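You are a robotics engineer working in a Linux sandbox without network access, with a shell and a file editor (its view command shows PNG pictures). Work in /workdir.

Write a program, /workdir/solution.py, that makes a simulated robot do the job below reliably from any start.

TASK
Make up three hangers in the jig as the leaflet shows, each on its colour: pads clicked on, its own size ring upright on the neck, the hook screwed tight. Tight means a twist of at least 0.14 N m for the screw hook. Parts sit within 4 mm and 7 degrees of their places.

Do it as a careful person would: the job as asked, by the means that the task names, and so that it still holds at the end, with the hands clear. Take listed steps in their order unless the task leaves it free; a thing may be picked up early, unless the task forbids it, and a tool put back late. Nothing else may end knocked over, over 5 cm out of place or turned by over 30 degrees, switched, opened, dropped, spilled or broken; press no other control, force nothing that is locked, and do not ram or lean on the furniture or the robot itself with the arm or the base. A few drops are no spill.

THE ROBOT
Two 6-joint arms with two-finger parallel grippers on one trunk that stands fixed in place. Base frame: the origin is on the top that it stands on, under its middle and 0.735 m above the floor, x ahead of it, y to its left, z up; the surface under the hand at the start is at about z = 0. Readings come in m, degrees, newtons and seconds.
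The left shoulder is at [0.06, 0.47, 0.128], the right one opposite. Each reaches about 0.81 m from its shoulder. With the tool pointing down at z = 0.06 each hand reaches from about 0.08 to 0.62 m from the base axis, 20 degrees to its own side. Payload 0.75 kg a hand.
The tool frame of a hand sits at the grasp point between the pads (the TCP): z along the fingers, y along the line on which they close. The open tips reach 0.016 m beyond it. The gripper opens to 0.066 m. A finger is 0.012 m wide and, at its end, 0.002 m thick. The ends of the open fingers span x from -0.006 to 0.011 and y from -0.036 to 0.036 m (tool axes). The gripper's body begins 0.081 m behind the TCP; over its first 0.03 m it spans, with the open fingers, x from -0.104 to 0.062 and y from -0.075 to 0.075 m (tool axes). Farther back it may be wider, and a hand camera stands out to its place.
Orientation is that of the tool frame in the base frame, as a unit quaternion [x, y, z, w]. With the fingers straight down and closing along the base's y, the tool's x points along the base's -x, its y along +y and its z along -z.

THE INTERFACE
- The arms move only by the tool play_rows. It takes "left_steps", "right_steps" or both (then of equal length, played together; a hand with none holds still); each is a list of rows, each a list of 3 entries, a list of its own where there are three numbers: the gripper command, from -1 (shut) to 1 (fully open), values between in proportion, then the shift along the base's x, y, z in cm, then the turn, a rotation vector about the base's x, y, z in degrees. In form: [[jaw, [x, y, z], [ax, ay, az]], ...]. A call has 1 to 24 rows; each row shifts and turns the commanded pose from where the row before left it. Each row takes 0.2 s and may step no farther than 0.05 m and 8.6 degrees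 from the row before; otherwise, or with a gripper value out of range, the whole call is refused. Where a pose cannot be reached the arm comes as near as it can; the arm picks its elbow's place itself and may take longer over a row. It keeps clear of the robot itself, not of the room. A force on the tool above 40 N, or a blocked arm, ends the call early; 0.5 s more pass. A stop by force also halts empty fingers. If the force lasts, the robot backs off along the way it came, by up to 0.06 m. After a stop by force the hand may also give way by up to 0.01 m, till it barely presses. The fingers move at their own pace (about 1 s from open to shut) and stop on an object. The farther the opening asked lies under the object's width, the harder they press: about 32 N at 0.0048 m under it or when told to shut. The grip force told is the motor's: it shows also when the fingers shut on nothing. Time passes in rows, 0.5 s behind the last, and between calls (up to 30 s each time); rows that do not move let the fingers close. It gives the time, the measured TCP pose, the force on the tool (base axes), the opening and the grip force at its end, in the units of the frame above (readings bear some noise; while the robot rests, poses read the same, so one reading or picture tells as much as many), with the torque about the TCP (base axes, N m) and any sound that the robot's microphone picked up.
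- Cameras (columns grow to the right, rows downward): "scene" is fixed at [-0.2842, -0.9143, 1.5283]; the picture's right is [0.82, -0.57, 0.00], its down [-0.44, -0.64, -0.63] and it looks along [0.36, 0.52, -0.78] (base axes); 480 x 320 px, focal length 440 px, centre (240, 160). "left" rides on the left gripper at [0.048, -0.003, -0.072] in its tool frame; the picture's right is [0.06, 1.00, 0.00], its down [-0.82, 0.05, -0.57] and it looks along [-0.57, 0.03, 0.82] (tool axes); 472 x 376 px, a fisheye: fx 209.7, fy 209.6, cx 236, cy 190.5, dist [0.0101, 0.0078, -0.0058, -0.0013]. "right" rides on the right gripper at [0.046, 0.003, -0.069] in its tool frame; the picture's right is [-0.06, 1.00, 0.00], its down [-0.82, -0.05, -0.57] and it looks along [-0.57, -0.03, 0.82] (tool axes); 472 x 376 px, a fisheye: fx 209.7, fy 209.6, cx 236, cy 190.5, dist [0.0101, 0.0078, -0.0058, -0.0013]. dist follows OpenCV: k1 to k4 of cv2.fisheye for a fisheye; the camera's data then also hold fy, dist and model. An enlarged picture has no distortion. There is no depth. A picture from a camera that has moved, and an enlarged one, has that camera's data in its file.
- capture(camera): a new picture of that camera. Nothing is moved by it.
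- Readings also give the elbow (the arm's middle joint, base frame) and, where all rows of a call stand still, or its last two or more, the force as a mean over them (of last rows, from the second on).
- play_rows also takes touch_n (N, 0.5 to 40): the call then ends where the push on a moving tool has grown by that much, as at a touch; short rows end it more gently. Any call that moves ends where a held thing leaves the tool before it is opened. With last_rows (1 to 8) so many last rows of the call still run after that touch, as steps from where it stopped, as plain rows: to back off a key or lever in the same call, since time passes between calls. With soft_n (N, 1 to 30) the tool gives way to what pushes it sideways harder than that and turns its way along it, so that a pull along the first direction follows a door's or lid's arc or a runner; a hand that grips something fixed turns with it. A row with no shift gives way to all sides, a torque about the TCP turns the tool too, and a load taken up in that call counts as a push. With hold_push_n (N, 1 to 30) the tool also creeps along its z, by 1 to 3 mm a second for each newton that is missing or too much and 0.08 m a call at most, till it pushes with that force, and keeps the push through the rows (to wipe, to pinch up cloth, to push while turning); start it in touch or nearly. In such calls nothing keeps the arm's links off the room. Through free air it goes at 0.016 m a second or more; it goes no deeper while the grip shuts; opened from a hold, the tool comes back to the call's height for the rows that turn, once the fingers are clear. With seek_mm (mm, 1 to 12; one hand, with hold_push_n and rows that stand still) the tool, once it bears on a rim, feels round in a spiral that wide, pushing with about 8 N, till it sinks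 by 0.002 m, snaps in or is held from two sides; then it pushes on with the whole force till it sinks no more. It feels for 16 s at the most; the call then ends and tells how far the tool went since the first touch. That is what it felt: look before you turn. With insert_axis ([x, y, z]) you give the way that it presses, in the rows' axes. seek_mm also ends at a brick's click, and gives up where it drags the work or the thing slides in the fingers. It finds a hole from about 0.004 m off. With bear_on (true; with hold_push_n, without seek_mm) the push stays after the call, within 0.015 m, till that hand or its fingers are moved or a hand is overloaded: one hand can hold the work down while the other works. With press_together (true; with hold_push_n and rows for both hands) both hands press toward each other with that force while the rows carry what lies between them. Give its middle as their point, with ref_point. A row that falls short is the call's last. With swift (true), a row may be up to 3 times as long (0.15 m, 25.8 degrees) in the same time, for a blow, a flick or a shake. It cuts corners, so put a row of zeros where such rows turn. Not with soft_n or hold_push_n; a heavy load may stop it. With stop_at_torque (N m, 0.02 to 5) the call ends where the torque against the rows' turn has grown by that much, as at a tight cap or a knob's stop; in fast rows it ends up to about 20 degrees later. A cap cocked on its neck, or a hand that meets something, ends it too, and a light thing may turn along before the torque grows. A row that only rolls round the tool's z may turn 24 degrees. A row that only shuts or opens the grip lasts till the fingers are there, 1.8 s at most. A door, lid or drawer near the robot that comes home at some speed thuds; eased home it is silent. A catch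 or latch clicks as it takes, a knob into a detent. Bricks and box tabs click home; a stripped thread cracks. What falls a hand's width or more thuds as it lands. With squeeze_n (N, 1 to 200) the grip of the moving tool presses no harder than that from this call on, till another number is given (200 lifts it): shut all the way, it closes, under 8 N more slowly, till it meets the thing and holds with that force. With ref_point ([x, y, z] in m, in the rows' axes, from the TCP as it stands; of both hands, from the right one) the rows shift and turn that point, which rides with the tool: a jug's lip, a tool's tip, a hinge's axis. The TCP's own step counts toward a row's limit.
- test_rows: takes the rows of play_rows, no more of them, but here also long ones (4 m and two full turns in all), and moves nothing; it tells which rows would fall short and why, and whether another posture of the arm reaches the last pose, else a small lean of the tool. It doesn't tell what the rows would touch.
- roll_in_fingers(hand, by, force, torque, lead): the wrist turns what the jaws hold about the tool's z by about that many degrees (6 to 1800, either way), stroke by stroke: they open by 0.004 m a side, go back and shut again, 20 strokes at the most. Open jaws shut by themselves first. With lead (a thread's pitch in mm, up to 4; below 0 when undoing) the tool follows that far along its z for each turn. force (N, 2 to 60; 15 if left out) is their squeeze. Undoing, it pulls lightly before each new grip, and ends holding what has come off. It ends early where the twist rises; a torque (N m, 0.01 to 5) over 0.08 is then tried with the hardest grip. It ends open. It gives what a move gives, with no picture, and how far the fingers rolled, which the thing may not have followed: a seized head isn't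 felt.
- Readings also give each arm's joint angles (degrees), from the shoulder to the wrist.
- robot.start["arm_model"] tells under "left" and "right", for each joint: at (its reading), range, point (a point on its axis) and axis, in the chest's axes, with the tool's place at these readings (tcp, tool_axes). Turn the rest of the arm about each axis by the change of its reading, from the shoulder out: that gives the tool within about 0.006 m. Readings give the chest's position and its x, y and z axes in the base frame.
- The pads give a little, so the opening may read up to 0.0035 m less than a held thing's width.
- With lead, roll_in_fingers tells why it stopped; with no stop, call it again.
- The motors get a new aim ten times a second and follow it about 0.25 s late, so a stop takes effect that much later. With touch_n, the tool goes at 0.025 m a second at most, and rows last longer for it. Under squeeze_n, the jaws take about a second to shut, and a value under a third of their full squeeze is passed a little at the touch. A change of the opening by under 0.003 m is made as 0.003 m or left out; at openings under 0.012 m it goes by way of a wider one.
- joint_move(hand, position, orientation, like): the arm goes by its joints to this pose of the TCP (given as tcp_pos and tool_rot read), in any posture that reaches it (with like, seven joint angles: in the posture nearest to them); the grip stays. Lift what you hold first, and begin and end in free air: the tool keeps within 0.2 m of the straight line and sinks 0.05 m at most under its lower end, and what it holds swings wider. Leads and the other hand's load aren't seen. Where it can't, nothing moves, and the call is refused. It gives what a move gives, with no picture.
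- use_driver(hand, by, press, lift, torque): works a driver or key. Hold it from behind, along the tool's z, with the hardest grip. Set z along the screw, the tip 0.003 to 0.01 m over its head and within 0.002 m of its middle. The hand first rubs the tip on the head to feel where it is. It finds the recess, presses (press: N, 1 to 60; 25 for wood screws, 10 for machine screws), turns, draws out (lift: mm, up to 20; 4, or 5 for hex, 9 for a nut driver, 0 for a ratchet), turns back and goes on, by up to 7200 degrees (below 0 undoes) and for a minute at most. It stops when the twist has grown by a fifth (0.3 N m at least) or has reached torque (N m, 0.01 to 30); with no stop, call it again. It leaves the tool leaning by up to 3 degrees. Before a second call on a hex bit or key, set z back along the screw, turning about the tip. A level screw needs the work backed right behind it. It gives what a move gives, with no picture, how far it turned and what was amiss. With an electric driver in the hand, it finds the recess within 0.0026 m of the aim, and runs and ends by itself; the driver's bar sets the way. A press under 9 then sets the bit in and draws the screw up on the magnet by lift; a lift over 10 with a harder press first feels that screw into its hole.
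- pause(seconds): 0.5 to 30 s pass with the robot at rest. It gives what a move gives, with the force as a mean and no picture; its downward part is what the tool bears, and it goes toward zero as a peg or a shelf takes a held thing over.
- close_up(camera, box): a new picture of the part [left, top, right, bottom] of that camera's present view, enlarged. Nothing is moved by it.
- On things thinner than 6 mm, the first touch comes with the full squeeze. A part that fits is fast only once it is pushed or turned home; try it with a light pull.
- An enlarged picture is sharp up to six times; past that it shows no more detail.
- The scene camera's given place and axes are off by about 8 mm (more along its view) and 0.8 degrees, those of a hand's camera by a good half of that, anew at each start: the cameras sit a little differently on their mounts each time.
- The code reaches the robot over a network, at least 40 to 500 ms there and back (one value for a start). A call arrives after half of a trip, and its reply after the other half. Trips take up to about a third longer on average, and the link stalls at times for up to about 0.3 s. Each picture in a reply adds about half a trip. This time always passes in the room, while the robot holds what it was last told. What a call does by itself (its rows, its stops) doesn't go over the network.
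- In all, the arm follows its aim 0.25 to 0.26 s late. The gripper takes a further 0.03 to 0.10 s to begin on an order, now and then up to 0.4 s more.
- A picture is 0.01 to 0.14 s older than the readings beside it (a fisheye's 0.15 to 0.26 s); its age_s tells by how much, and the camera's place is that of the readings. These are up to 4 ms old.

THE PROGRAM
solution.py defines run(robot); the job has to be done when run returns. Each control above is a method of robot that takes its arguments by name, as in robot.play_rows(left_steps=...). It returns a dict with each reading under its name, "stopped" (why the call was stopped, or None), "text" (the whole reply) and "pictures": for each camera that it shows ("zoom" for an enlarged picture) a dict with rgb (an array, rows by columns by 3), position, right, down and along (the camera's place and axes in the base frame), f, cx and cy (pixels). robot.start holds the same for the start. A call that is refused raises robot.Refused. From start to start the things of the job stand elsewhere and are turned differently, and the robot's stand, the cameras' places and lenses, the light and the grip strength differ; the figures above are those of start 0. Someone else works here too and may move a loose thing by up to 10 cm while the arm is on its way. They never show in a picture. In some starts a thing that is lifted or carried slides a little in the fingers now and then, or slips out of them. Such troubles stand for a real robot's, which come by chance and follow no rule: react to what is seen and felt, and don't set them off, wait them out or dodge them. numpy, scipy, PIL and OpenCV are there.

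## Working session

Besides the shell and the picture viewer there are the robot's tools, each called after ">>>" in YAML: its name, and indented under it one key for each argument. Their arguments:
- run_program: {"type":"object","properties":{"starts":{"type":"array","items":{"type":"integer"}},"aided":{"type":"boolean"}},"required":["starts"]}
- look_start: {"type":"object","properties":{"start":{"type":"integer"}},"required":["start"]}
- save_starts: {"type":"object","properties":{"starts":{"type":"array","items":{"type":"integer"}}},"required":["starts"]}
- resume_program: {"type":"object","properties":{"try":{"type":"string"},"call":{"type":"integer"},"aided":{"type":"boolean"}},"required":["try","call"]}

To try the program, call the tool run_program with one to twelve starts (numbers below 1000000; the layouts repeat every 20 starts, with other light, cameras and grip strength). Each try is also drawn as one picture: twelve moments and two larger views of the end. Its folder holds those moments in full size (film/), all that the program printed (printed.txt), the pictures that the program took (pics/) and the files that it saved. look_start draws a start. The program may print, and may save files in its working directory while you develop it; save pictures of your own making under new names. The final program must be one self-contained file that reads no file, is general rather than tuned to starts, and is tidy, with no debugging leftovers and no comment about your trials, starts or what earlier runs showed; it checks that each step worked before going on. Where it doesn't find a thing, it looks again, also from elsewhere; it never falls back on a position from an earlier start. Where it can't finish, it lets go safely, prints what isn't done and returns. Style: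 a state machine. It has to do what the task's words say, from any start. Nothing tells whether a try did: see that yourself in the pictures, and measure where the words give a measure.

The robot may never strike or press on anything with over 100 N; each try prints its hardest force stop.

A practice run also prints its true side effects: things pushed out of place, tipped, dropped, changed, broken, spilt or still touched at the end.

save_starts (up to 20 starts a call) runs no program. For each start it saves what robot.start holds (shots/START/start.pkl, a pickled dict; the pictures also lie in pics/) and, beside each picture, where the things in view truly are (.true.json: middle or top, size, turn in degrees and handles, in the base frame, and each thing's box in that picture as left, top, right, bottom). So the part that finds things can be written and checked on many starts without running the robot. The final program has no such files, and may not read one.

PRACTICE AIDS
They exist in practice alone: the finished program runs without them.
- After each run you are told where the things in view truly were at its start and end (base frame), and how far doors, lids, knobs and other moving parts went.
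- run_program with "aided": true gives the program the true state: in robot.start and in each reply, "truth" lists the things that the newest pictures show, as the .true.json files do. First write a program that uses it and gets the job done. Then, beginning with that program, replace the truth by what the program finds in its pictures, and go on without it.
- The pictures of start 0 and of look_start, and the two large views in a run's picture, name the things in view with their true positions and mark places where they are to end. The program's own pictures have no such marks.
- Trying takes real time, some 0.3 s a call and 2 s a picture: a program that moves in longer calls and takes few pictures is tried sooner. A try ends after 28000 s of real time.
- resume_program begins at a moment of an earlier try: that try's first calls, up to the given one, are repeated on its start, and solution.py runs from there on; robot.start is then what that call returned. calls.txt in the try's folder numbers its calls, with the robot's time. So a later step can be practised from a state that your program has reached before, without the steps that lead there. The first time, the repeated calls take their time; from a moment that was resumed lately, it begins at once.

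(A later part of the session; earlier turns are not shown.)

>>> run_program:
  starts: [139,140,141,142,143,144,145,146,147,148]

```text
start 139: the program ran to its end; ended at 1671 s after 1106 calls; force stops 0; side effects: none; picture: runs/099_start139/film.png
truly, at the start (base frame, m): yellow hanger middle [0.37, 0.367, 0.055], turned 0.0 degrees; yellow size ring middle [0.373, -0.108, 0.019], turned -41.0 degrees; red hanger middle [0.399, 0.483, 0.055], turned 5.0 degrees; red size ring middle [0.485, -0.238, 0.019], turned -25.0 degrees; blue hanger middle [0.37, 0.305, 0.055], turned 0.0 degrees; blue size ring middle [0.545, -0.302, 0.013], turned 151.0 degrees; screw hook middle [0.292, -0.102, 0.018], turned 92.0 degrees; shoulder pad middle [0.357, -0.34, 0.017], turned 2.0 degrees; shoulder pad middle [0.194, -0.105, 0.018], turned 144.0 degrees; screw hook middle [0.194, -0.214, 0.012], turned 63.0 degrees; shoulder pad middle [0.423, -0.32, 0.022], turned 78.0 degrees; shoulder pad middle [0.217, -0.34, 0.017], turned 140.0 degrees; screw hook middle [0.471, -0.185, 0.018], turned 36.0 degrees; shoulder pad middle [0.222, -0.036, 0.022], turned 175.0 degrees; shoulder pad middle [0.337, -0.208, 0.022], turned -114.0 degrees; hanger jig middle [0.37, 0.09, 0.027], turned -90.0 degrees
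truly, at the end (base frame, m): yellow hanger middle [0.291, 0.09, 0.075], turned -90.0 degrees; yellow size ring middle [0.291, 0.09, 0.111], turned -86.0 degrees; red hanger middle [0.371, 0.09, 0.075], turned 90.0 degrees; red size ring middle [0.371, 0.091, 0.111], turned -23.0 degrees; blue hanger middle [0.451, 0.091, 0.075], turned 90.0 degrees; blue size ring middle [0.451, 0.09, 0.111], turned -143.0 degrees; screw hook middle [0.451, 0.091, 0.15], turned 90.0 degrees; shoulder pad middle [0.371, -0.024, 0.059], turned 90.0 degrees; shoulder pad middle [0.292, 0.204, 0.059], turned 90.0 degrees; screw hook middle [0.291, 0.09, 0.15], turned 86.0 degrees; shoulder pad middle [0.372, 0.204, 0.059], turned -90.0 degrees; shoulder pad middle [0.291, -0.024, 0.059], turned -91.0 degrees; screw hook middle [0.371, 0.09, 0.15], turned 90.0 degrees; shoulder pad middle [0.451, 0.205, 0.059], turned 90.0 degrees; shoulder pad middle [0.451, -0.023, 0.059], turned -90.0 degrees; yellow rain smock middle [0.401, -0.585, 0.034], its own corners (two of the hem, then the upper outer ends) [[0.368, -0.594, 0.006], [0.352, -0.61, 0.007], [0.397, -0.695, 0.005], [0.321, -0.495, 0.005]], the middle of its top edge [0.539, -0.62, 0.005], 25% lying open
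All three hangers are made up.

start 140: the program ran to its end; ended at 2157 s after 1158 calls; force stops 0; side effects: none; picture: runs/099_start140/film.png
truly, at the start (base frame, m): yellow hanger middle [0.37, 0.367, 0.055], turned 0.0 degrees; yellow size ring middle [0.404, -0.148, 0.019], turned -45.0 degrees; red hanger middle [0.417, 0.445, 0.055], turned 3.0 degrees; red size ring middle [0.187, -0.049, 0.013], turned -85.0 degrees; blue hanger middle [0.37, 0.305, 0.055], turned 0.0 degrees; blue size ring middle [0.363, -0.339, 0.014], turned -43.0 degrees; screw hook middle [0.514, -0.002, 0.017], turned 138.0 degrees; shoulder pad middle [0.429, -0.205, 0.022], turned 100.0 degrees; shoulder pad middle [0.547, -0.182, 0.017], turned 72.0 degrees; screw hook middle [0.54, -0.325, 0.007], turned -13.0 degrees; shoulder pad middle [0.308, -0.177, 0.022], turned -169.0 degrees; shoulder pad middle [0.224, -0.117, 0.022], turned -175.0 degrees; screw hook middle [0.469, -0.295, 0.018], turned -110.0 degrees; shoulder pad middle [0.245, -0.299, 0.022], turned 39.0 degrees; shoulder pad middle [0.196, 0.014, 0.019], turned 172.0 degrees; hanger jig middle [0.37, 0.09, 0.027], turned -90.0 degrees
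truly, at the end (base frame, m): yellow hanger middle [0.291, 0.091, 0.075], turned -90.0 degrees; yellow size ring middle [0.291, 0.09, 0.111], turned -90.0 degrees; red hanger middle [0.371, 0.089, 0.075], turned 90.0 degrees; red size ring middle [0.371, 0.089, 0.111], turned -162.0 degrees; blue hanger middle [0.451, 0.09, 0.075], turned 90.0 degrees; blue size ring middle [0.451, 0.091, 0.111], turned 87.0 degrees; screw hook middle [0.451, 0.09, 0.15], turned 90.0 degrees; shoulder pad middle [0.451, -0.024, 0.059], turned 90.0 degrees; shoulder pad middle [0.291, -0.023, 0.059], turned -91.0 degrees; screw hook middle [0.291, 0.091, 0.15], turned 90.0 degrees; shoulder pad middle [0.292, 0.205, 0.059], turned 90.0 degrees; shoulder pad middle [0.372, 0.203, 0.059], turned 90.0 degrees; screw hook middle [0.371, 0.089, 0.15], turned 89.0 degrees; shoulder pad middle [0.371, -0.025, 0.059], turned -90.0 degrees; shoulder pad middle [0.452, 0.204, 0.059], turned -90.0 degrees; yellow rain smock middle [0.401, -0.585, 0.034], its own corners (two of the hem, then the upper outer ends) [[0.368, -0.594, 0.006], [0.352, -0.61, 0.007], [0.397, -0.695, 0.005], [0.321, -0.494, 0.005]], the middle of its top edge [0.539, -0.62, 0.005], 25% lying open
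All three hangers are made up.

start 141: the program ran to its end; ended at 1734 s after 1031 calls; force stops 0; side effects: none; picture: runs/099_start141/film.png
truly, at the start (base frame, m): yellow hanger middle [0.37, 0.317, 0.055], turned 0.0 degrees; yellow size ring middle [0.41, -0.17, 0.019], turned -126.0 degrees; red hanger middle [0.364, 0.457, 0.051], turned 163.0 degrees; red size ring middle [0.427, -0.371, 0.019], turned -71.0 degrees; blue hanger middle [0.37, 0.255, 0.055], turned 0.0 degrees; blue size ring middle [0.219, -0.064, 0.019], turned 66.0 degrees; screw hook middle [0.211, -0.117, 0.013], turned 31.0 degrees; shoulder pad middle [0.523, -0.111, 0.022], turned -3.0 degrees; shoulder pad middle [0.211, 0.008, 0.022], turned -146.0 degrees; screw hook middle [0.394, -0.221, 0.018], turned 9.0 degrees; shoulder pad middle [0.196, -0.365, 0.017], turned 78.0 degrees; shoulder pad middle [0.219, -0.232, 0.022], turned -127.0 degrees; screw hook middle [0.484, -0.366, 0.013], turned -141.0 degrees; shoulder pad middle [0.35, -0.302, 0.022], turned -40.0 degrees; shoulder pad middle [0.351, -0.378, 0.022], turned 102.0 degrees; hanger jig middle [0.37, 0.04, 0.027], turned -90.0 degrees
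truly, at the end (base frame, m): yellow hanger middle [0.291, 0.039, 0.075], turned -90.0 degrees; yellow size ring middle [0.29, 0.039, 0.111], turned -138.0 degrees; red hanger middle [0.371, 0.041, 0.075], turned -90.0 degrees; red size ring middle [0.371, 0.04, 0.111], turned 54.0 degrees; blue hanger middle [0.451, 0.039, 0.075], turned 90.0 degrees; blue size ring middle [0.45, 0.038, 0.111], turned 37.0 degrees; screw hook middle [0.451, 0.039, 0.15], turned 88.0 degrees; shoulder pad middle [0.371, -0.073, 0.059], turned 90.0 degrees; shoulder pad middle [0.452, 0.153, 0.059], turned -90.0 degrees; screw hook middle [0.371, 0.041, 0.15], turned 90.0 degrees; shoulder pad middle [0.291, -0.075, 0.059], turned -90.0 degrees; shoulder pad middle [0.451, -0.075, 0.059], turned 90.0 degrees; screw hook middle [0.291, 0.039, 0.15], turned 91.0 degrees; shoulder pad middle [0.372, 0.155, 0.059], turned -90.0 degrees; shoulder pad middle [0.292, 0.153, 0.059], turned -90.0 degrees; yellow rain smock middle [0.401, -0.635, 0.034], its own corners (two of the hem, then the upper outer ends) [[0.368, -0.644, 0.006], [0.352, -0.66, 0.007], [0.397, -0.745, 0.005], [0.321, -0.545, 0.005]], the middle of its top edge [0.539, -0.67, 0.005], 25% lying open
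All three hangers are made up.

start 142: the program ran to its end; ended at 1887 s after 1212 calls; force stops 0; side effects: none; picture: runs/099_start142/film.png
truly, at the start (base frame, m): yellow hanger middle [0.37, 0.367, 0.055], turned 0.0 degrees; yellow size ring middle [0.267, -0.168, 0.019], turned -102.0 degrees; red hanger middle [0.364, 0.46, 0.055], turned -177.0 degrees; red size ring middle [0.194, -0.227, 0.013], turned 153.0 degrees; blue hanger middle [0.37, 0.305, 0.055], turned 0.0 degrees; blue size ring middle [0.363, -0.121, 0.019], turned 115.0 degrees; screw hook middle [0.496, -0.225, 0.018], turned -93.0 degrees; shoulder pad middle [0.308, -0.296, 0.022], turned 175.0 degrees; shoulder pad middle [0.522, 0.089, 0.022], turned -103.0 degrees; screw hook middle [0.421, -0.267, 0.018], turned -179.0 degrees; shoulder pad middle [0.196, -0.054, 0.019], turned -149.0 degrees; shoulder pad middle [0.299, -0.109, 0.022], turned 51.0 degrees; screw hook middle [0.478, -0.331, 0.012], turned -155.0 degrees; shoulder pad middle [0.216, -0.285, 0.022], turned 107.0 degrees; shoulder pad middle [0.196, -0.164, 0.017], turned 80.0 degrees; hanger jig middle [0.37, 0.09, 0.027], turned -90.0 degrees
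truly, at the end (base frame, m): yellow hanger middle [0.291, 0.089, 0.075], turned -90.0 degrees; yellow size ring middle [0.292, 0.088, 0.111], turned 169.0 degrees; red hanger middle [0.371, 0.09, 0.075], turned -90.0 degrees; red size ring middle [0.371, 0.089, 0.111], turned 23.0 degrees; blue hanger middle [0.451, 0.089, 0.075], turned 90.0 degrees; blue size ring middle [0.452, 0.089, 0.111], turned 67.0 degrees; screw hook middle [0.291, 0.089, 0.15], turned 87.0 degrees; shoulder pad middle [0.451, -0.025, 0.059], turned 90.0 degrees; shoulder pad middle [0.452, 0.203, 0.059], turned 90.0 degrees; screw hook middle [0.451, 0.089, 0.15], turned 88.0 degrees; shoulder pad middle [0.372, 0.204, 0.059], turned -90.0 degrees; shoulder pad middle [0.371, -0.024, 0.059], turned 90.0 degrees; screw hook middle [0.371, 0.09, 0.15], turned 88.0 degrees; shoulder pad middle [0.291, -0.025, 0.059], turned -90.0 degrees; shoulder pad middle [0.292, 0.203, 0.059], turned 90.0 degrees; yellow rain smock middle [0.401, -0.585, 0.034], its own corners (two of the hem, then the upper outer ends) [[0.368, -0.594, 0.006], [0.352, -0.61, 0.007], [0.397, -0.695, 0.005], [0.321, -0.495, 0.005]], the middle of its top edge [0.539, -0.62, 0.005], 25% lying open
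All three hangers are made up.

start 143: the program ran to its end; ended at 2094 s after 1194 calls; force stops 0; side effects: none; picture: runs/099_start143/film.png
truly, at the start (base frame, m): yellow hanger middle [0.37, 0.267, 0.055], turned 0.0 degrees; yellow size ring middle [0.353, -0.244, 0.019], turned 82.0 degrees; red hanger middle [0.355, 0.405, 0.051], turned -166.0 degrees; red size ring middle [0.187, -0.002, 0.013], turned -81.0 degrees; blue hanger middle [0.37, 0.205, 0.055], turned 0.0 degrees; blue size ring middle [0.446, -0.209, 0.019], turned -54.0 degrees; screw hook middle [0.233, -0.113, 0.018], turned -25.0 degrees; shoulder pad middle [0.206, -0.217, 0.022], turned 70.0 degrees; shoulder pad middle [0.545, -0.427, 0.017], turned -85.0 degrees; screw hook middle [0.456, -0.33, 0.018], turned -65.0 degrees; shoulder pad middle [0.251, -0.352, 0.022], turned -60.0 degrees; shoulder pad middle [0.396, -0.308, 0.022], turned 21.0 degrees; screw hook middle [0.516, -0.356, 0.018], turned 20.0 degrees; shoulder pad middle [0.252, -0.427, 0.022], turned -145.0 degrees; shoulder pad middle [0.391, -0.397, 0.022], turned 70.0 degrees; hanger jig middle [0.37, -0.01, 0.027], turned -90.0 degrees
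truly, at the end (base frame, m): yellow hanger middle [0.291, -0.008, 0.075], turned -90.0 degrees; yellow size ring middle [0.291, -0.008, 0.111], turned -69.0 degrees; red hanger middle [0.371, -0.008, 0.075], turned -90.0 degrees; red size ring middle [0.37, -0.008, 0.111], turned 157.0 degrees; blue hanger middle [0.451, -0.008, 0.075], turned -90.0 degrees; blue size ring middle [0.45, -0.008, 0.111], turned -122.0 degrees; screw hook middle [0.291, -0.008, 0.15], turned 91.0 degrees; shoulder pad middle [0.29, -0.122, 0.059], turned 90.0 degrees; shoulder pad middle [0.37, -0.122, 0.059], turned -91.0 degrees; screw hook middle [0.371, -0.008, 0.15], turned 89.0 degrees; shoulder pad middle [0.291, 0.106, 0.059], turned 90.0 degrees; shoulder pad middle [0.451, 0.106, 0.059], turned 90.0 degrees; screw hook middle [0.451, -0.008, 0.15], turned 88.0 degrees; shoulder pad middle [0.45, -0.122, 0.059], turned 90.0 degrees; shoulder pad middle [0.371, 0.106, 0.059], turned -90.0 degrees; yellow rain smock middle [0.401, -0.685, 0.034], its own corners (two of the hem, then the upper outer ends) [[0.368, -0.694, 0.006], [0.352, -0.71, 0.007], [0.397, -0.795, 0.005], [0.321, -0.594, 0.005]], the middle of its top edge [0.539, -0.72, 0.005], 25% lying open
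grasp: the hook is not in the fingers
All three hangers are made up.

start 144: the program ran to its end; ended at 2083 s after 1089 calls; force stops 0; side effects: none; picture: runs/099_start144/film.png
truly, at the start (base frame, m): yellow hanger middle [0.37, 0.367, 0.055], turned 0.0 degrees; yellow size ring middle [0.187, -0.194, 0.013], turned 91.0 degrees; red hanger middle [0.328, 0.509, 0.051], turned -149.0 degrees; red size ring middle [0.548, -0.216, 0.008], turned 162.0 degrees; blue hanger middle [0.37, 0.305, 0.055], turned 0.0 degrees; blue size ring middle [0.321, -0.246, 0.019], turned 100.0 degrees; screw hook middle [0.201, -0.045, 0.012], turned 163.0 degrees; shoulder pad middle [0.447, -0.131, 0.022], turned -53.0 degrees; shoulder pad middle [0.361, -0.136, 0.022], turned -19.0 degrees; screw hook middle [0.506, -0.334, 0.014], turned -57.0 degrees; shoulder pad middle [0.393, -0.319, 0.022], turned -51.0 degrees; shoulder pad middle [0.274, -0.12, 0.022], turned -94.0 degrees; screw hook middle [0.427, -0.247, 0.018], turned 169.0 degrees; shoulder pad middle [0.241, -0.286, 0.022], turned 73.0 degrees; shoulder pad middle [0.318, -0.339, 0.017], turned 30.0 degrees; hanger jig middle [0.37, 0.09, 0.027], turned -90.0 degrees
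truly, at the end (base frame, m): yellow hanger middle [0.291, 0.091, 0.075], turned -90.0 degrees; yellow size ring middle [0.291, 0.091, 0.111], turned -93.0 degrees; red hanger middle [0.371, 0.09, 0.075], turned -90.0 degrees; red size ring middle [0.371, 0.09, 0.111], turned -143.0 degrees; blue hanger middle [0.451, 0.091, 0.075], turned 90.0 degrees; blue size ring middle [0.451, 0.091, 0.111], turned 25.0 degrees; screw hook middle [0.291, 0.09, 0.15], turned 91.0 degrees; shoulder pad middle [0.371, -0.024, 0.059], turned 90.0 degrees; shoulder pad middle [0.372, 0.204, 0.059], turned 90.0 degrees; screw hook middle [0.371, 0.09, 0.15], turned 88.0 degrees; shoulder pad middle [0.292, 0.205, 0.059], turned -90.0 degrees; shoulder pad middle [0.452, 0.205, 0.059], turned -90.0 degrees; screw hook middle [0.451, 0.091, 0.15], turned 87.0 degrees; shoulder pad middle [0.451, -0.023, 0.059], turned -90.0 degrees; shoulder pad middle [0.291, -0.023, 0.059], turned -91.0 degrees; yellow rain smock middle [0.401, -0.585, 0.034], its own corners (two of the hem, then the upper outer ends) [[0.368, -0.594, 0.006], [0.352, -0.61, 0.007], [0.397, -0.695, 0.005], [0.321, -0.495, 0.005]], the middle of its top edge [0.539, -0.62, 0.005], 25% lying open
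All three hangers are made up.

start 145: the program ran to its end; ended at 1788 s after 1219 calls; force stops 0; side effects: none; picture: runs/099_start145/film.png
truly, at the start (base frame, m): yellow hanger middle [0.37, 0.317, 0.055], turned 0.0 degrees; yellow size ring middle [0.244, -0.389, 0.014], turned -123.0 degrees; red hanger middle [0.455, 0.374, 0.054], turned 1.0 degrees; red size ring middle [0.311, -0.339, 0.019], turned 151.0 degrees; blue hanger middle [0.37, 0.255, 0.055], turned 0.0 degrees; blue size ring middle [0.351, -0.158, 0.019], turned -140.0 degrees; screw hook middle [0.533, -0.111, 0.012], turned -34.0 degrees; shoulder pad middle [0.263, -0.222, 0.022], turned 71.0 degrees; shoulder pad middle [0.192, -0.205, 0.017], turned -85.0 degrees; screw hook middle [0.52, -0.309, 0.017], turned 31.0 degrees; shoulder pad middle [0.188, -0.347, 0.016], turned 94.0 degrees; shoulder pad middle [0.364, -0.242, 0.022], turned 122.0 degrees; screw hook middle [0.508, -0.369, 0.014], turned 34.0 degrees; shoulder pad middle [0.327, -0.401, 0.016], turned -170.0 degrees; shoulder pad middle [0.438, -0.386, 0.017], turned 13.0 degrees; hanger jig middle [0.37, 0.04, 0.027], turned -90.0 degrees
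truly, at the end (base frame, m): yellow hanger middle [0.291, 0.039, 0.075], turned -90.0 degrees; yellow size ring middle [0.291, 0.039, 0.111], turned 38.0 degrees; red hanger middle [0.371, 0.039, 0.075], turned -90.0 degrees; red size ring middle [0.37, 0.039, 0.111], turned 71.0 degrees; blue hanger middle [0.451, 0.04, 0.075], turned 90.0 degrees; blue size ring middle [0.45, 0.04, 0.111], turned -177.0 degrees; screw hook middle [0.291, 0.039, 0.15], turned 90.0 degrees; shoulder pad middle [0.371, 0.153, 0.059], turned 90.0 degrees; shoulder pad middle [0.291, 0.153, 0.059], turned 90.0 degrees; screw hook middle [0.371, 0.039, 0.15], turned 89.0 degrees; shoulder pad middle [0.37, -0.075, 0.059], turned -90.0 degrees; shoulder pad middle [0.451, 0.154, 0.059], turned 90.0 degrees; screw hook middle [0.451, 0.04, 0.15], turned 85.0 degrees; shoulder pad middle [0.29, -0.075, 0.059], turned 90.0 degrees; shoulder pad middle [0.45, -0.074, 0.059], turned -90.0 degrees; yellow rain smock middle [0.401, -0.635, 0.034], its own corners (two of the hem, then the upper outer ends) [[0.368, -0.644, 0.006], [0.352, -0.66, 0.007], [0.397, -0.745, 0.005], [0.321, -0.545, 0.005]], the middle of its top edge [0.539, -0.67, 0.005], 25% lying open
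All three hangers are made up.

start 146: the program ran to its end; ended at 2335 s after 1235 calls; force stops 0; side effects: none; picture: runs/099_start146/film.png
truly, at the start (base frame, m): yellow hanger middle [0.37, 0.317, 0.055], turned 0.0 degrees; yellow size ring middle [0.507, -0.235, 0.019], turned -30.0 degrees; red hanger middle [0.421, 0.43, 0.055], turned 9.0 degrees; red size ring middle [0.209, -0.093, 0.019], turned 164.0 degrees; blue hanger middle [0.37, 0.255, 0.055], turned 0.0 degrees; blue size ring middle [0.383, -0.146, 0.019], turned 138.0 degrees; screw hook middle [0.19, -0.163, 0.013], turned -114.0 degrees; shoulder pad middle [0.302, -0.267, 0.022], turned -76.0 degrees; shoulder pad middle [0.213, 0.037, 0.022], turned -109.0 degrees; screw hook middle [0.477, -0.374, 0.013], turned 148.0 degrees; shoulder pad middle [0.394, -0.222, 0.022], turned -174.0 degrees; shoulder pad middle [0.359, -0.385, 0.017], turned 178.0 degrees; screw hook middle [0.43, -0.159, 0.018], turned 110.0 degrees; shoulder pad middle [0.239, -0.244, 0.022], turned 39.0 degrees; shoulder pad middle [0.219, -0.387, 0.02], turned -143.0 degrees; hanger jig middle [0.37, 0.04, 0.027], turned -90.0 degrees
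truly, at the end (base frame, m): yellow hanger middle [0.291, 0.04, 0.075], turned -90.0 degrees; yellow size ring middle [0.291, 0.04, 0.111], turned 46.0 degrees; red hanger middle [0.371, 0.039, 0.075], turned 90.0 degrees; red size ring middle [0.372, 0.039, 0.111], turned -167.0 degrees; blue hanger middle [0.451, 0.04, 0.075], turned 90.0 degrees; blue size ring middle [0.452, 0.039, 0.111], turned 49.0 degrees; screw hook middle [0.371, 0.039, 0.15], turned 88.0 degrees; shoulder pad middle [0.372, 0.153, 0.059], turned 90.0 degrees; shoulder pad middle [0.291, -0.074, 0.059], turned -91.0 degrees; screw hook middle [0.451, 0.04, 0.15], turned 90.0 degrees; shoulder pad middle [0.452, 0.154, 0.059], turned -90.0 degrees; shoulder pad middle [0.371, -0.075, 0.059], turned -90.0 degrees; screw hook middle [0.291, 0.04, 0.15], turned 90.0 degrees; shoulder pad middle [0.292, 0.154, 0.059], turned -90.0 degrees; shoulder pad middle [0.451, -0.074, 0.059], turned 90.0 degrees; yellow rain smock middle [0.401, -0.635, 0.034], its own corners (two of the hem, then the upper outer ends) [[0.368, -0.644, 0.006], [0.352, -0.66, 0.007], [0.397, -0.745, 0.005], [0.321, -0.544, 0.005]], the middle of its top edge [0.539, -0.67, 0.005], 25% lying open
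insert: the hook has tipped too far in the fingers
All three hangers are made up.

start 147: the program ran to its end; ended at 1880 s after 1038 calls; force stops 0; side effects: none; picture: runs/099_start147/film.png
truly, at the start (base frame, m): yellow hanger middle [0.37, 0.267, 0.055], turned 0.0 degrees; yellow size ring middle [0.401, -0.389, 0.019], turned -132.0 degrees; red hanger middle [0.382, 0.401, 0.051], turned 166.0 degrees; red size ring middle [0.206, -0.256, 0.019], turned 67.0 degrees; blue hanger middle [0.37, 0.205, 0.055], turned 0.0 degrees; blue size ring middle [0.427, -0.339, 0.019], turned -108.0 degrees; screw hook middle [0.549, -0.367, 0.012], turned -68.0 degrees; shoulder pad middle [0.212, -0.331, 0.022], turned -5.0 degrees; shoulder pad middle [0.269, -0.292, 0.022], turned -89.0 degrees; screw hook middle [0.314, -0.205, 0.018], turned 131.0 degrees; shoulder pad middle [0.216, -0.143, 0.022], turned -22.0 degrees; shoulder pad middle [0.536, -0.439, 0.017], turned 117.0 degrees; screw hook middle [0.454, -0.191, 0.018], turned -88.0 degrees; shoulder pad middle [0.24, -0.44, 0.017], turned -152.0 degrees; shoulder pad middle [0.414, -0.252, 0.022], turned 159.0 degrees; hanger jig middle [0.37, -0.01, 0.027], turned -90.0 degrees
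truly, at the end (base frame, m): yellow hanger middle [0.291, -0.009, 0.075], turned -90.0 degrees; yellow size ring middle [0.29, -0.009, 0.111], turned 14.0 degrees; red hanger middle [0.371, -0.008, 0.075], turned -90.0 degrees; red size ring middle [0.37, -0.009, 0.111], turned -158.0 degrees; blue hanger middle [0.451, -0.009, 0.075], turned -90.0 degrees; blue size ring middle [0.45, -0.008, 0.111], turned -179.0 degrees; screw hook middle [0.451, -0.009, 0.15], turned 88.0 degrees; shoulder pad middle [0.37, -0.122, 0.059], turned -90.0 degrees; shoulder pad middle [0.45, -0.123, 0.059], turned -90.0 degrees; screw hook middle [0.291, -0.01, 0.15], turned 89.0 degrees; shoulder pad middle [0.371, 0.106, 0.059], turned 90.0 degrees; shoulder pad middle [0.291, 0.105, 0.059], turned -90.0 degrees; screw hook middle [0.371, -0.008, 0.15], turned 90.0 degrees; shoulder pad middle [0.29, -0.123, 0.059], turned 90.0 degrees; shoulder pad middle [0.451, 0.105, 0.059], turned -90.0 degrees; yellow rain smock middle [0.401, -0.685, 0.034], its own corners (two of the hem, then the upper outer ends) [[0.368, -0.694, 0.006], [0.352, -0.71, 0.007], [0.397, -0.795, 0.005], [0.321, -0.595, 0.005]], the middle of its top edge [0.539, -0.72, 0.005], 25% lying open
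All three hangers are made up.

start 148: the program ran to its end; ended at 1594 s after 1041 calls; force stops 0; side effects: none; picture: runs/099_start148/film.png
truly, at the start (base frame, m): yellow hanger middle [0.37, 0.367, 0.055], turned 0.0 degrees; yellow size ring middle [0.296, -0.327, 0.019], turned -29.0 degrees; red hanger middle [0.37, 0.429, 0.055], turned 0.0 degrees; red size ring middle [0.201, -0.331, 0.014], turned -39.0 degrees; blue hanger middle [0.37, 0.305, 0.055], turned 0.0 degrees; blue size ring middle [0.543, -0.205, 0.014], turned -63.0 degrees; screw hook middle [0.521, 0.055, 0.013], turned -115.0 degrees; shoulder pad middle [0.215, 0.153, 0.022], turned 79.0 degrees; shoulder pad middle [0.358, -0.345, 0.017], turned -146.0 degrees; screw hook middle [0.373, -0.255, 0.018], turned -117.0 degrees; shoulder pad middle [0.434, -0.344, 0.017], turned 168.0 degrees; shoulder pad middle [0.188, -0.015, 0.017], turned 63.0 degrees; screw hook middle [0.506, -0.288, 0.018], turned -45.0 degrees; shoulder pad middle [0.314, -0.262, 0.022], turned -37.0 degrees; shoulder pad middle [0.196, -0.245, 0.018], turned 171.0 degrees; hanger jig middle [0.37, 0.09, 0.027], turned -90.0 degrees
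truly, at the end (base frame, m): yellow hanger middle [0.291, 0.09, 0.075], turned -90.0 degrees; yellow size ring middle [0.291, 0.09, 0.111], turned 98.0 degrees; red hanger middle [0.371, 0.091, 0.075], turned 90.0 degrees; red size ring middle [0.371, 0.091, 0.111], turned 135.0 degrees; blue hanger middle [0.451, 0.09, 0.075], turned 90.0 degrees; blue size ring middle [0.451, 0.09, 0.111], turned -53.0 degrees; screw hook middle [0.451, 0.09, 0.15], turned 87.0 degrees; shoulder pad middle [0.451, 0.204, 0.059], turned -90.0 degrees; shoulder pad middle [0.451, -0.024, 0.059], turned 90.0 degrees; screw hook middle [0.371, 0.091, 0.15], turned 90.0 degrees; shoulder pad middle [0.291, -0.024, 0.059], turned -90.0 degrees; shoulder pad middle [0.372, 0.205, 0.059], turned 90.0 degrees; screw hook middle [0.291, 0.09, 0.15], turned 90.0 degrees; shoulder pad middle [0.291, 0.204, 0.059], turned 90.0 degrees; shoulder pad middle [0.371, -0.023, 0.059], turned 90.0 degrees; yellow rain smock middle [0.401, -0.585, 0.034], its own corners (two of the hem, then the upper outer ends) [[0.368, -0.594, 0.006], [0.352, -0.61, 0.007], [0.397, -0.695, 0.005], [0.321, -0.495, 0.005]], the middle of its top edge [0.539, -0.62, 0.005], 25% lying open
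All three hangers are made up.
```

```bash
cd /workdir; cmp solution.py old/final_d.py && echo same; for s in 139 140 141 142 143 144 145 146 147 148; do echo "== $s"; cat runs/099_start$s/printed.txt; done; ls runs/099_start143; grep -n -i -E "torque|twist" solution.py | head -50; tail -30 runs/099_start148/calls.txt | cut -c1-260
```

```text
same
== 139
All three hangers are made up.
== 140
All three hangers are made up.
== 141
All three hangers are made up.
== 142
All three hangers are made up.
== 143
grasp: the hook is not in the fingers
All three hangers are made up.
== 144
All three hangers are made up.
== 145
All three hangers are made up.
== 146
insert: the hook has tipped too far in the fingers
All three hangers are made up.
== 147
All three hangers are made up.
== 148
All three hangers are made up.
calls.txt
film
film.png
pics
printed.txt
solution.py
1076:    def twist(self, degrees, torque, advance):
1079:        Tells whether it met that torque.
1082:            return -np.dot(self.reading("wrist_torque"), self.read_pose()[:3, 2])
1087:            if left < 4 or bearing() >= torque:
1094:                # The torque is watched about the first row's axis, so that row has to be a roll.
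1095:                self.follow([self.joints + (goal - self.joints) / 8, goal], rest=0, stop_at_torque=0.15)
1096:                slowly = "torque" in (self.link.readings["stopped"] or "")
1097:        met = bearing() >= torque
1906:TWIST = 0.32
2547:        The loop trails the slot between the fingers, the more so as a twist pries them apart.
2559:            seat.fast = arm.twist(min(degrees, JOINT_HIGH[5] - before), TWIST, 8 * MM)
2572:        """Turns a hook by its loop, half a turn at a time, till the twist has risen."""
1012 1555.4 s play_rows
1013 1556.6 s play_rows
1014 1558.0 s play_rows
1015 1558.8 s joint_move
1016 1559.6 s joint_move
1017 1564.6 s play_rows
1018 1565.4 s joint_move
1019 1566.8 s play_rows
1020 1566.9 s capture
1021 1567.1 s capture
1022 1567.3 s close_up
1023 1569.0 s joint_move
1024 1570.2 s play_rows
1025 1570.9 s joint_move
1026 1572.0 s play_rows
1027 1572.1 s capture
1028 1573.1 s joint_move
1029 1574.7 s play_rows
1030 1575.5 s joint_move
1031 1576.5 s play_rows
1032 1576.5 s capture
1033 1577.9 s joint_move
1034 1583.3 s play_rows
1035 1585.1 s play_rows
1036 1585.9 s joint_move
1037 1586.8 s play_rows
1038 1586.9 s capture
1039 1587.9 s joint_move
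1040 1592.7 s play_rows
1041 1593.5 s joint_move
```

View /workdir/runs/099_start146/film.png

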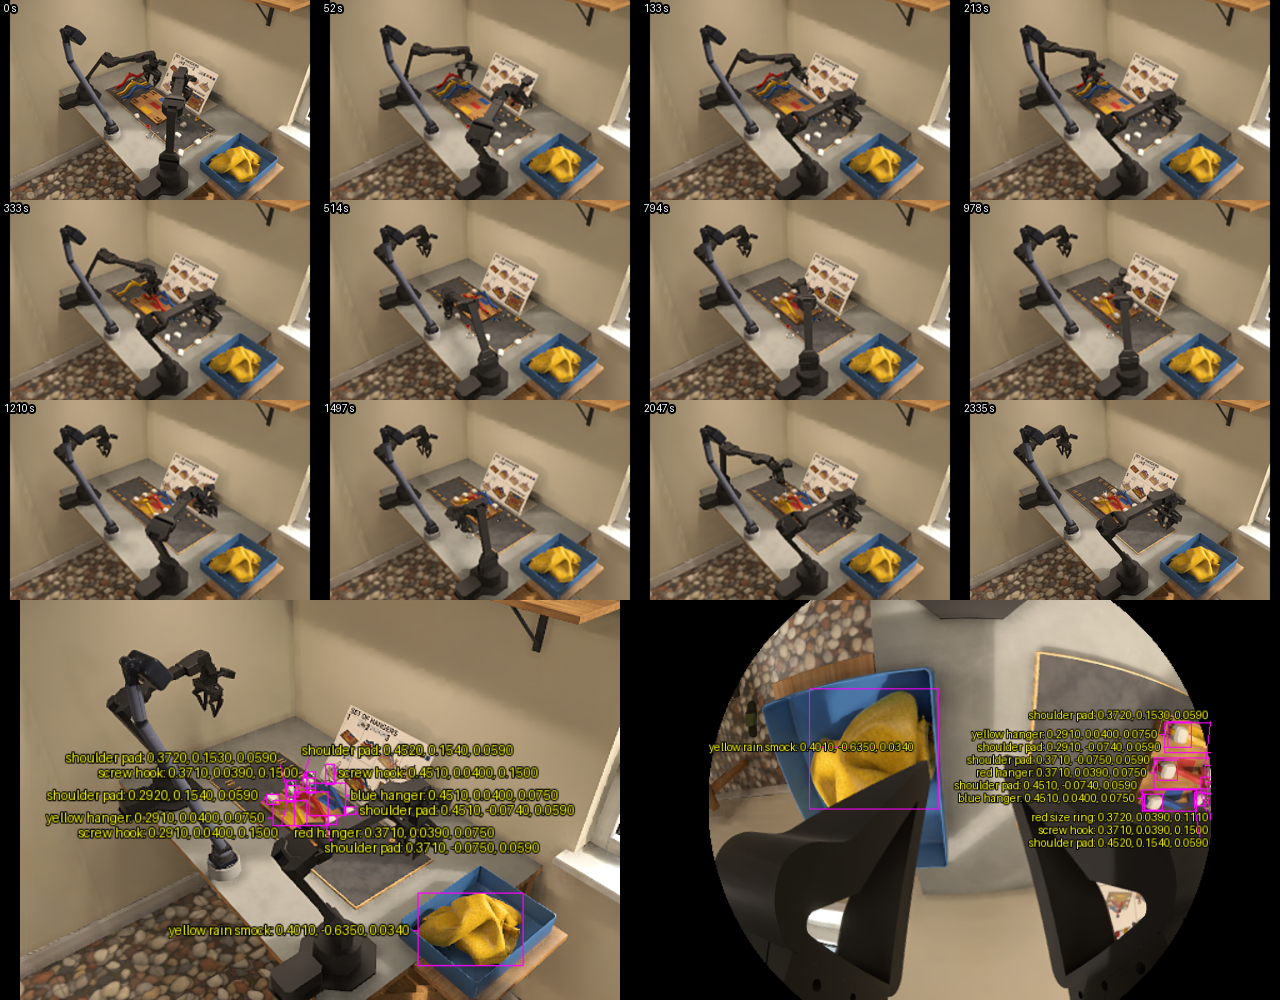

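```bash
cd /workdir; sed -n 1070,1105p solution.py; sed -n 2535,2704p solution.py; echo ----; grep -n -E "open\(|pickle|truth|np\.load|imread|imwrite|\.save|TODO|debug|trial|start [0-9]" solution.py; grep -n "^import\|^from" solution.py
```

```text
        return self.width

    def pinch(self):
        """Shuts the fingers on a thing, and keeps them centred at full squeeze."""
        self.grip(max(self.grip(0) - 5.2 * MM, 0))

    def twist(self, degrees, torque, advance):
        """Rolls the tool clockwise by up to so many degrees, and moves it on along its axis as it does.

        Tells whether it met that torque.
        """
        def bearing():
            return -np.dot(self.reading("wrist_torque"), self.read_pose()[:3, 2])

        end, slowly = self.joints[5] + degrees, False
        for _ in range(40):
            left = (JOINT_HIGH[5] + 4 if slowly else end) - self.joints[5]
            if left < 4 or bearing() >= torque:
                break
            if slowly:
                self.play([self.aim + JOINT[5] * 4])
            else:
                goal = self.kinematics.joints(backed(self.tool, -advance * left / 180))
                goal[5] = self.joints[5] + left
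                # The torque is watched about the first row's axis, so that row has to be a roll.
                self.follow([self.joints + (goal - self.joints) / 8, goal], rest=0, stop_at_torque=0.15)
                slowly = "torque" in (self.link.readings["stopped"] or "")
        met = bearing() >= torque
        if slowly:
            self.play([self.aim - JOINT[5] * 6])
        return met

    def withdraw(self, room):
        """Draws the hand back and up, if it is among things. An arm that is hemmed in rises and swings free."""
        opening = max(self.opening, self.width)
        for _ in range(3):
        options = [(*crown(arm, room, hook, way), arm) for arm in self.arms]
        _, tool, arm = min(options, key=lambda option: option[0] + 8 * (option[2] is not self.arm))
        if tool is None:
            raise Trouble("the hook is out of reach")
        self.use(arm)
        arm.opening = 0.025
        arm.travel(self.room(), arm.kinematics.joints(lifted(tool, 0.03)))
        self.follow_hanger(self.seat.holder, [self.overview()])

    def stroke(self, degrees):
        """Sets the fingers over the hook's loop and rolls them, clockwise or back. Returns how far the hook turned.

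        The loop trails the slot between the fingers, the more so as a twist pries them apart.
        """
        seat, hook, arm, way = self.seat, self.seat.part, self.arm, np.sign(degrees)
        yaw, height = seat.yaw(hook.place), seat.height(hook.place)
        tool = crown(arm, self.scene.room(hook), hook, way)[1]
        if tool is None:
            raise Trouble("the hook is out of reach")
        arm.follow([arm.kinematics.joints(lifted(tool, 0.025))])
        arm.slide(tool, 0.006)
        arm.grip(0.005)
        before = arm.joints[5]
        if way > 0:
            seat.fast = arm.twist(min(degrees, JOINT_HIGH[5] - before), TWIST, 8 * MM)
        else:
            arm.follow([arm.joints + JOINT[5] * max(degrees, JOINT_LOW[5] - before)])
        trail = 3.6 * (arm.width / MM - WIRE) if seat.fast else way * SLOT_PLAY
        turned = arm.joints[5] - before - trail
        turned -= wrap(heading(inv(seat.place)[:3, :3] @ arm.tool[:3, 1]) + 90 + trail - (yaw - turned), 180)
        hook.place = seat.at(np.clip(height - THREAD_PITCH * turned / 360, 0, THREAD_DEPTH), yaw - turned)
        arm.grip(0.025)
        arm.slide(lifted(arm.tool, 0.025))
        arm.anchor()
        return turned

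    def screw(self):
        """Turns a hook by its loop, half a turn at a time, till the twist has risen."""
        seat, hook = self.seat, self.seat.part
        hook.place = seat.at(seat.height(hook.place), seat.yaw(hook.place))
        self.reach_for_hook(1)
        for _ in range(16):
            self.stroke(188)
            if seat.fast:
                seat.holder.doubted = True
                return self.choose
        raise Trouble("the hook does not get tight")

    def unscrew(self):
        """Turns a hook that got tight out of line back off its thread, and on till it is in line."""
        seat, hook = self.seat, self.seat.part
        hook.place = seat.at(0, seat.yaw(hook.place))
        seat.unscrewed = True
        self.reach_for_hook(-1)
        seat.fast = False
        left = 360 * THREAD_DEPTH / THREAD_PITCH + 180 + -seat.yaw(hook.place) % 180
        for _ in range(18):
            if left > 3:
                left += self.stroke(-SLOT_PLAY - (left if left < 40 else min(left - 20, 180)))
        return self.retake

    def retake(self):
        """Goes for the flange of a hook that stands in the neck, to start its thread anew without lifting it."""
        hook = self.seat.part
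        costs = seat_costs(self.arms, self.scene.room(hook), HOOK_KIND, hook.place[None])[0] + HOOK_KIND.costs
        arm, grip = np.unravel_index(np.argmin(costs), costs.shape)
        self.move = Move(costs.min(), hook, self.arms[arm], grip, hook.place, True)
        return self.approach if np.isfinite(self.move.cost) else self.check

    def review(self):
        """Takes a good look at how a hanger stands, from more places the less the first shows."""
        holder, views, seen = self.seat, [], 0
        for slant, side in ((44, 180), (0, None), (36, 120), (36, 240)):
            if seen < 0.78 - 0.04 * len(views) and self.watch(put(holder.place, Z * 0.06), 0.24, slant, side):
                views.append(self.overview())
                seen = self.follow_hanger(holder, views, SEATED + END_UP)
        if seen <= 0.5:
            self.forget(holder.part)
            raise Trouble(f"the {holder.name} is not in the jig")
        holder.done = holder.takes(holder.part.place, 3.5 * MM, 3.5)
        holder.doubted, holder.setbacks = not holder.done, 0 if holder.done else holder.setbacks + 1
        return self.straighten if 0 < holder.setbacks < PATIENCE else self.choose

    def straighten(self):
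        """Takes a hanger that is askew in the jig by its arch, brings it over its slot and sets it down."""
        holder, hanger = self.seat, self.seat.part
        upright = holder.nearest(hanger.place)
        costs = grip_costs(self.arms, self.scene.room(hanger), HANGER_KIND, np.array([upright, hanger.place])).sum(0)
        costs += HANGER_KIND.costs + [[arm is not self.arm] for arm in self.arms]
        if np.isinf(costs.min()):
            raise Trouble("the hanger cannot be got at")
        arm, grip = np.unravel_index(np.argmin(costs), costs.shape)
        arm, grip = self.arms[arm], HANGER_KIND.grips[grip]
        self.use(arm)
        arm.opening = 0.026
        arm.travel(self.room(), arm.kinematics.joints(backed(hanger.place @ grip, APPROACH)))
        self.overview()
        arm.slide(hanger.place @ grip, 0.006)
        arm.pinch()
        askew = inv(upright) @ hanger.place
        arm.slide(upright @ pose(Z * (askew[2, 3] + MM), turn(Y * turn_of(askew)[1])) @ grip, 0.002)
        arm.slide(lifted(upright @ grip, -2 * MM), 0.002)
        self.place_hanger(holder, upright)
        self.let_go()
        return self.review

    # States: mishaps, and the end

    def recover(self):
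        """Frees the hand. What it holds is set down; what it has lost is looked for."""
        if self.scene is None:
            return self.calibrate if self.troubles < 3 else self.finish
        arm = self.arm
        if arm is None:
            return self.choose
        if self.held is not None and self.is_holding():
            return self.unload
        if self.held is not None:
            self.move.part.place = arm.tool @ self.held
            self.forget(self.move.part)
            self.held = None
        arm.grip(min(max(arm.opening, arm.width + 0.012), WIDE))
        arm.withdraw(self.room())
        return self.survey if self.scene.missing() and self.lost_at is not None else self.choose

    def unload(self):
        """Finds the part in the hand a place to rest; failing that, lowers it where it is."""
        move, part, arm = self.move, self.move.part, self.arm
        room = self.scene.room(part)
        arm.withdraw(room)
        rests = np.array([*rest_places(room, self.scene.ground, part.kind, len(REST_SPOTS)), move.origin])
        costs = strain(arm, room, lifted(rests[:, None] @ part.kind.twins, 3 * MM) @ inv(self.held), move.width)
        costs[-1] += 2 * REGRIP
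        if np.isfinite(costs).any() and move.unloadings < 2:
            move.unloadings += 1
            move.goal, move.final = rests[np.argmin(costs.min(1))], False
            return self.carry
        self.lay_down()
        self.forget(part)
        return self.survey

    def lay_down(self):
        arm, part = self.arm, self.move.part
        drop = self.scene.room(part).headroom(arm.tool, put(self.held, part.kind.points), 0)
        arm.follow(arm.line(arm.tool, lifted(arm.tool, -float(drop))), touch_n=12)
        part.place = arm.tool @ self.held
        self.let_go()

    def inspect(self):
        """Looks once more at every hanger, as work on one can disturb another."""
        if self.inspected:
            return self.finish
        self.inspected = True
        for holder in self.holders:
            holder.doubted = True
        return self.choose

    def finish(self):
        if self.paused:
            self.resume()
        if self.held is not None:
            self.lay_down()
        if self.arm:
            self.arm.withdraw(self.room())
            self.use(None)


def run(robot):
    job = Job(robot)
    job.run(job.calibrate)
----
7:import contextlib
8:import itertools
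9:import math
11:import cv2
12:import numpy as np
13:from scipy.sparse.csgraph import dijkstra
14:from scipy.spatial import ConvexHull, cKDTree
15:from scipy.spatial.transform import Rotation
```

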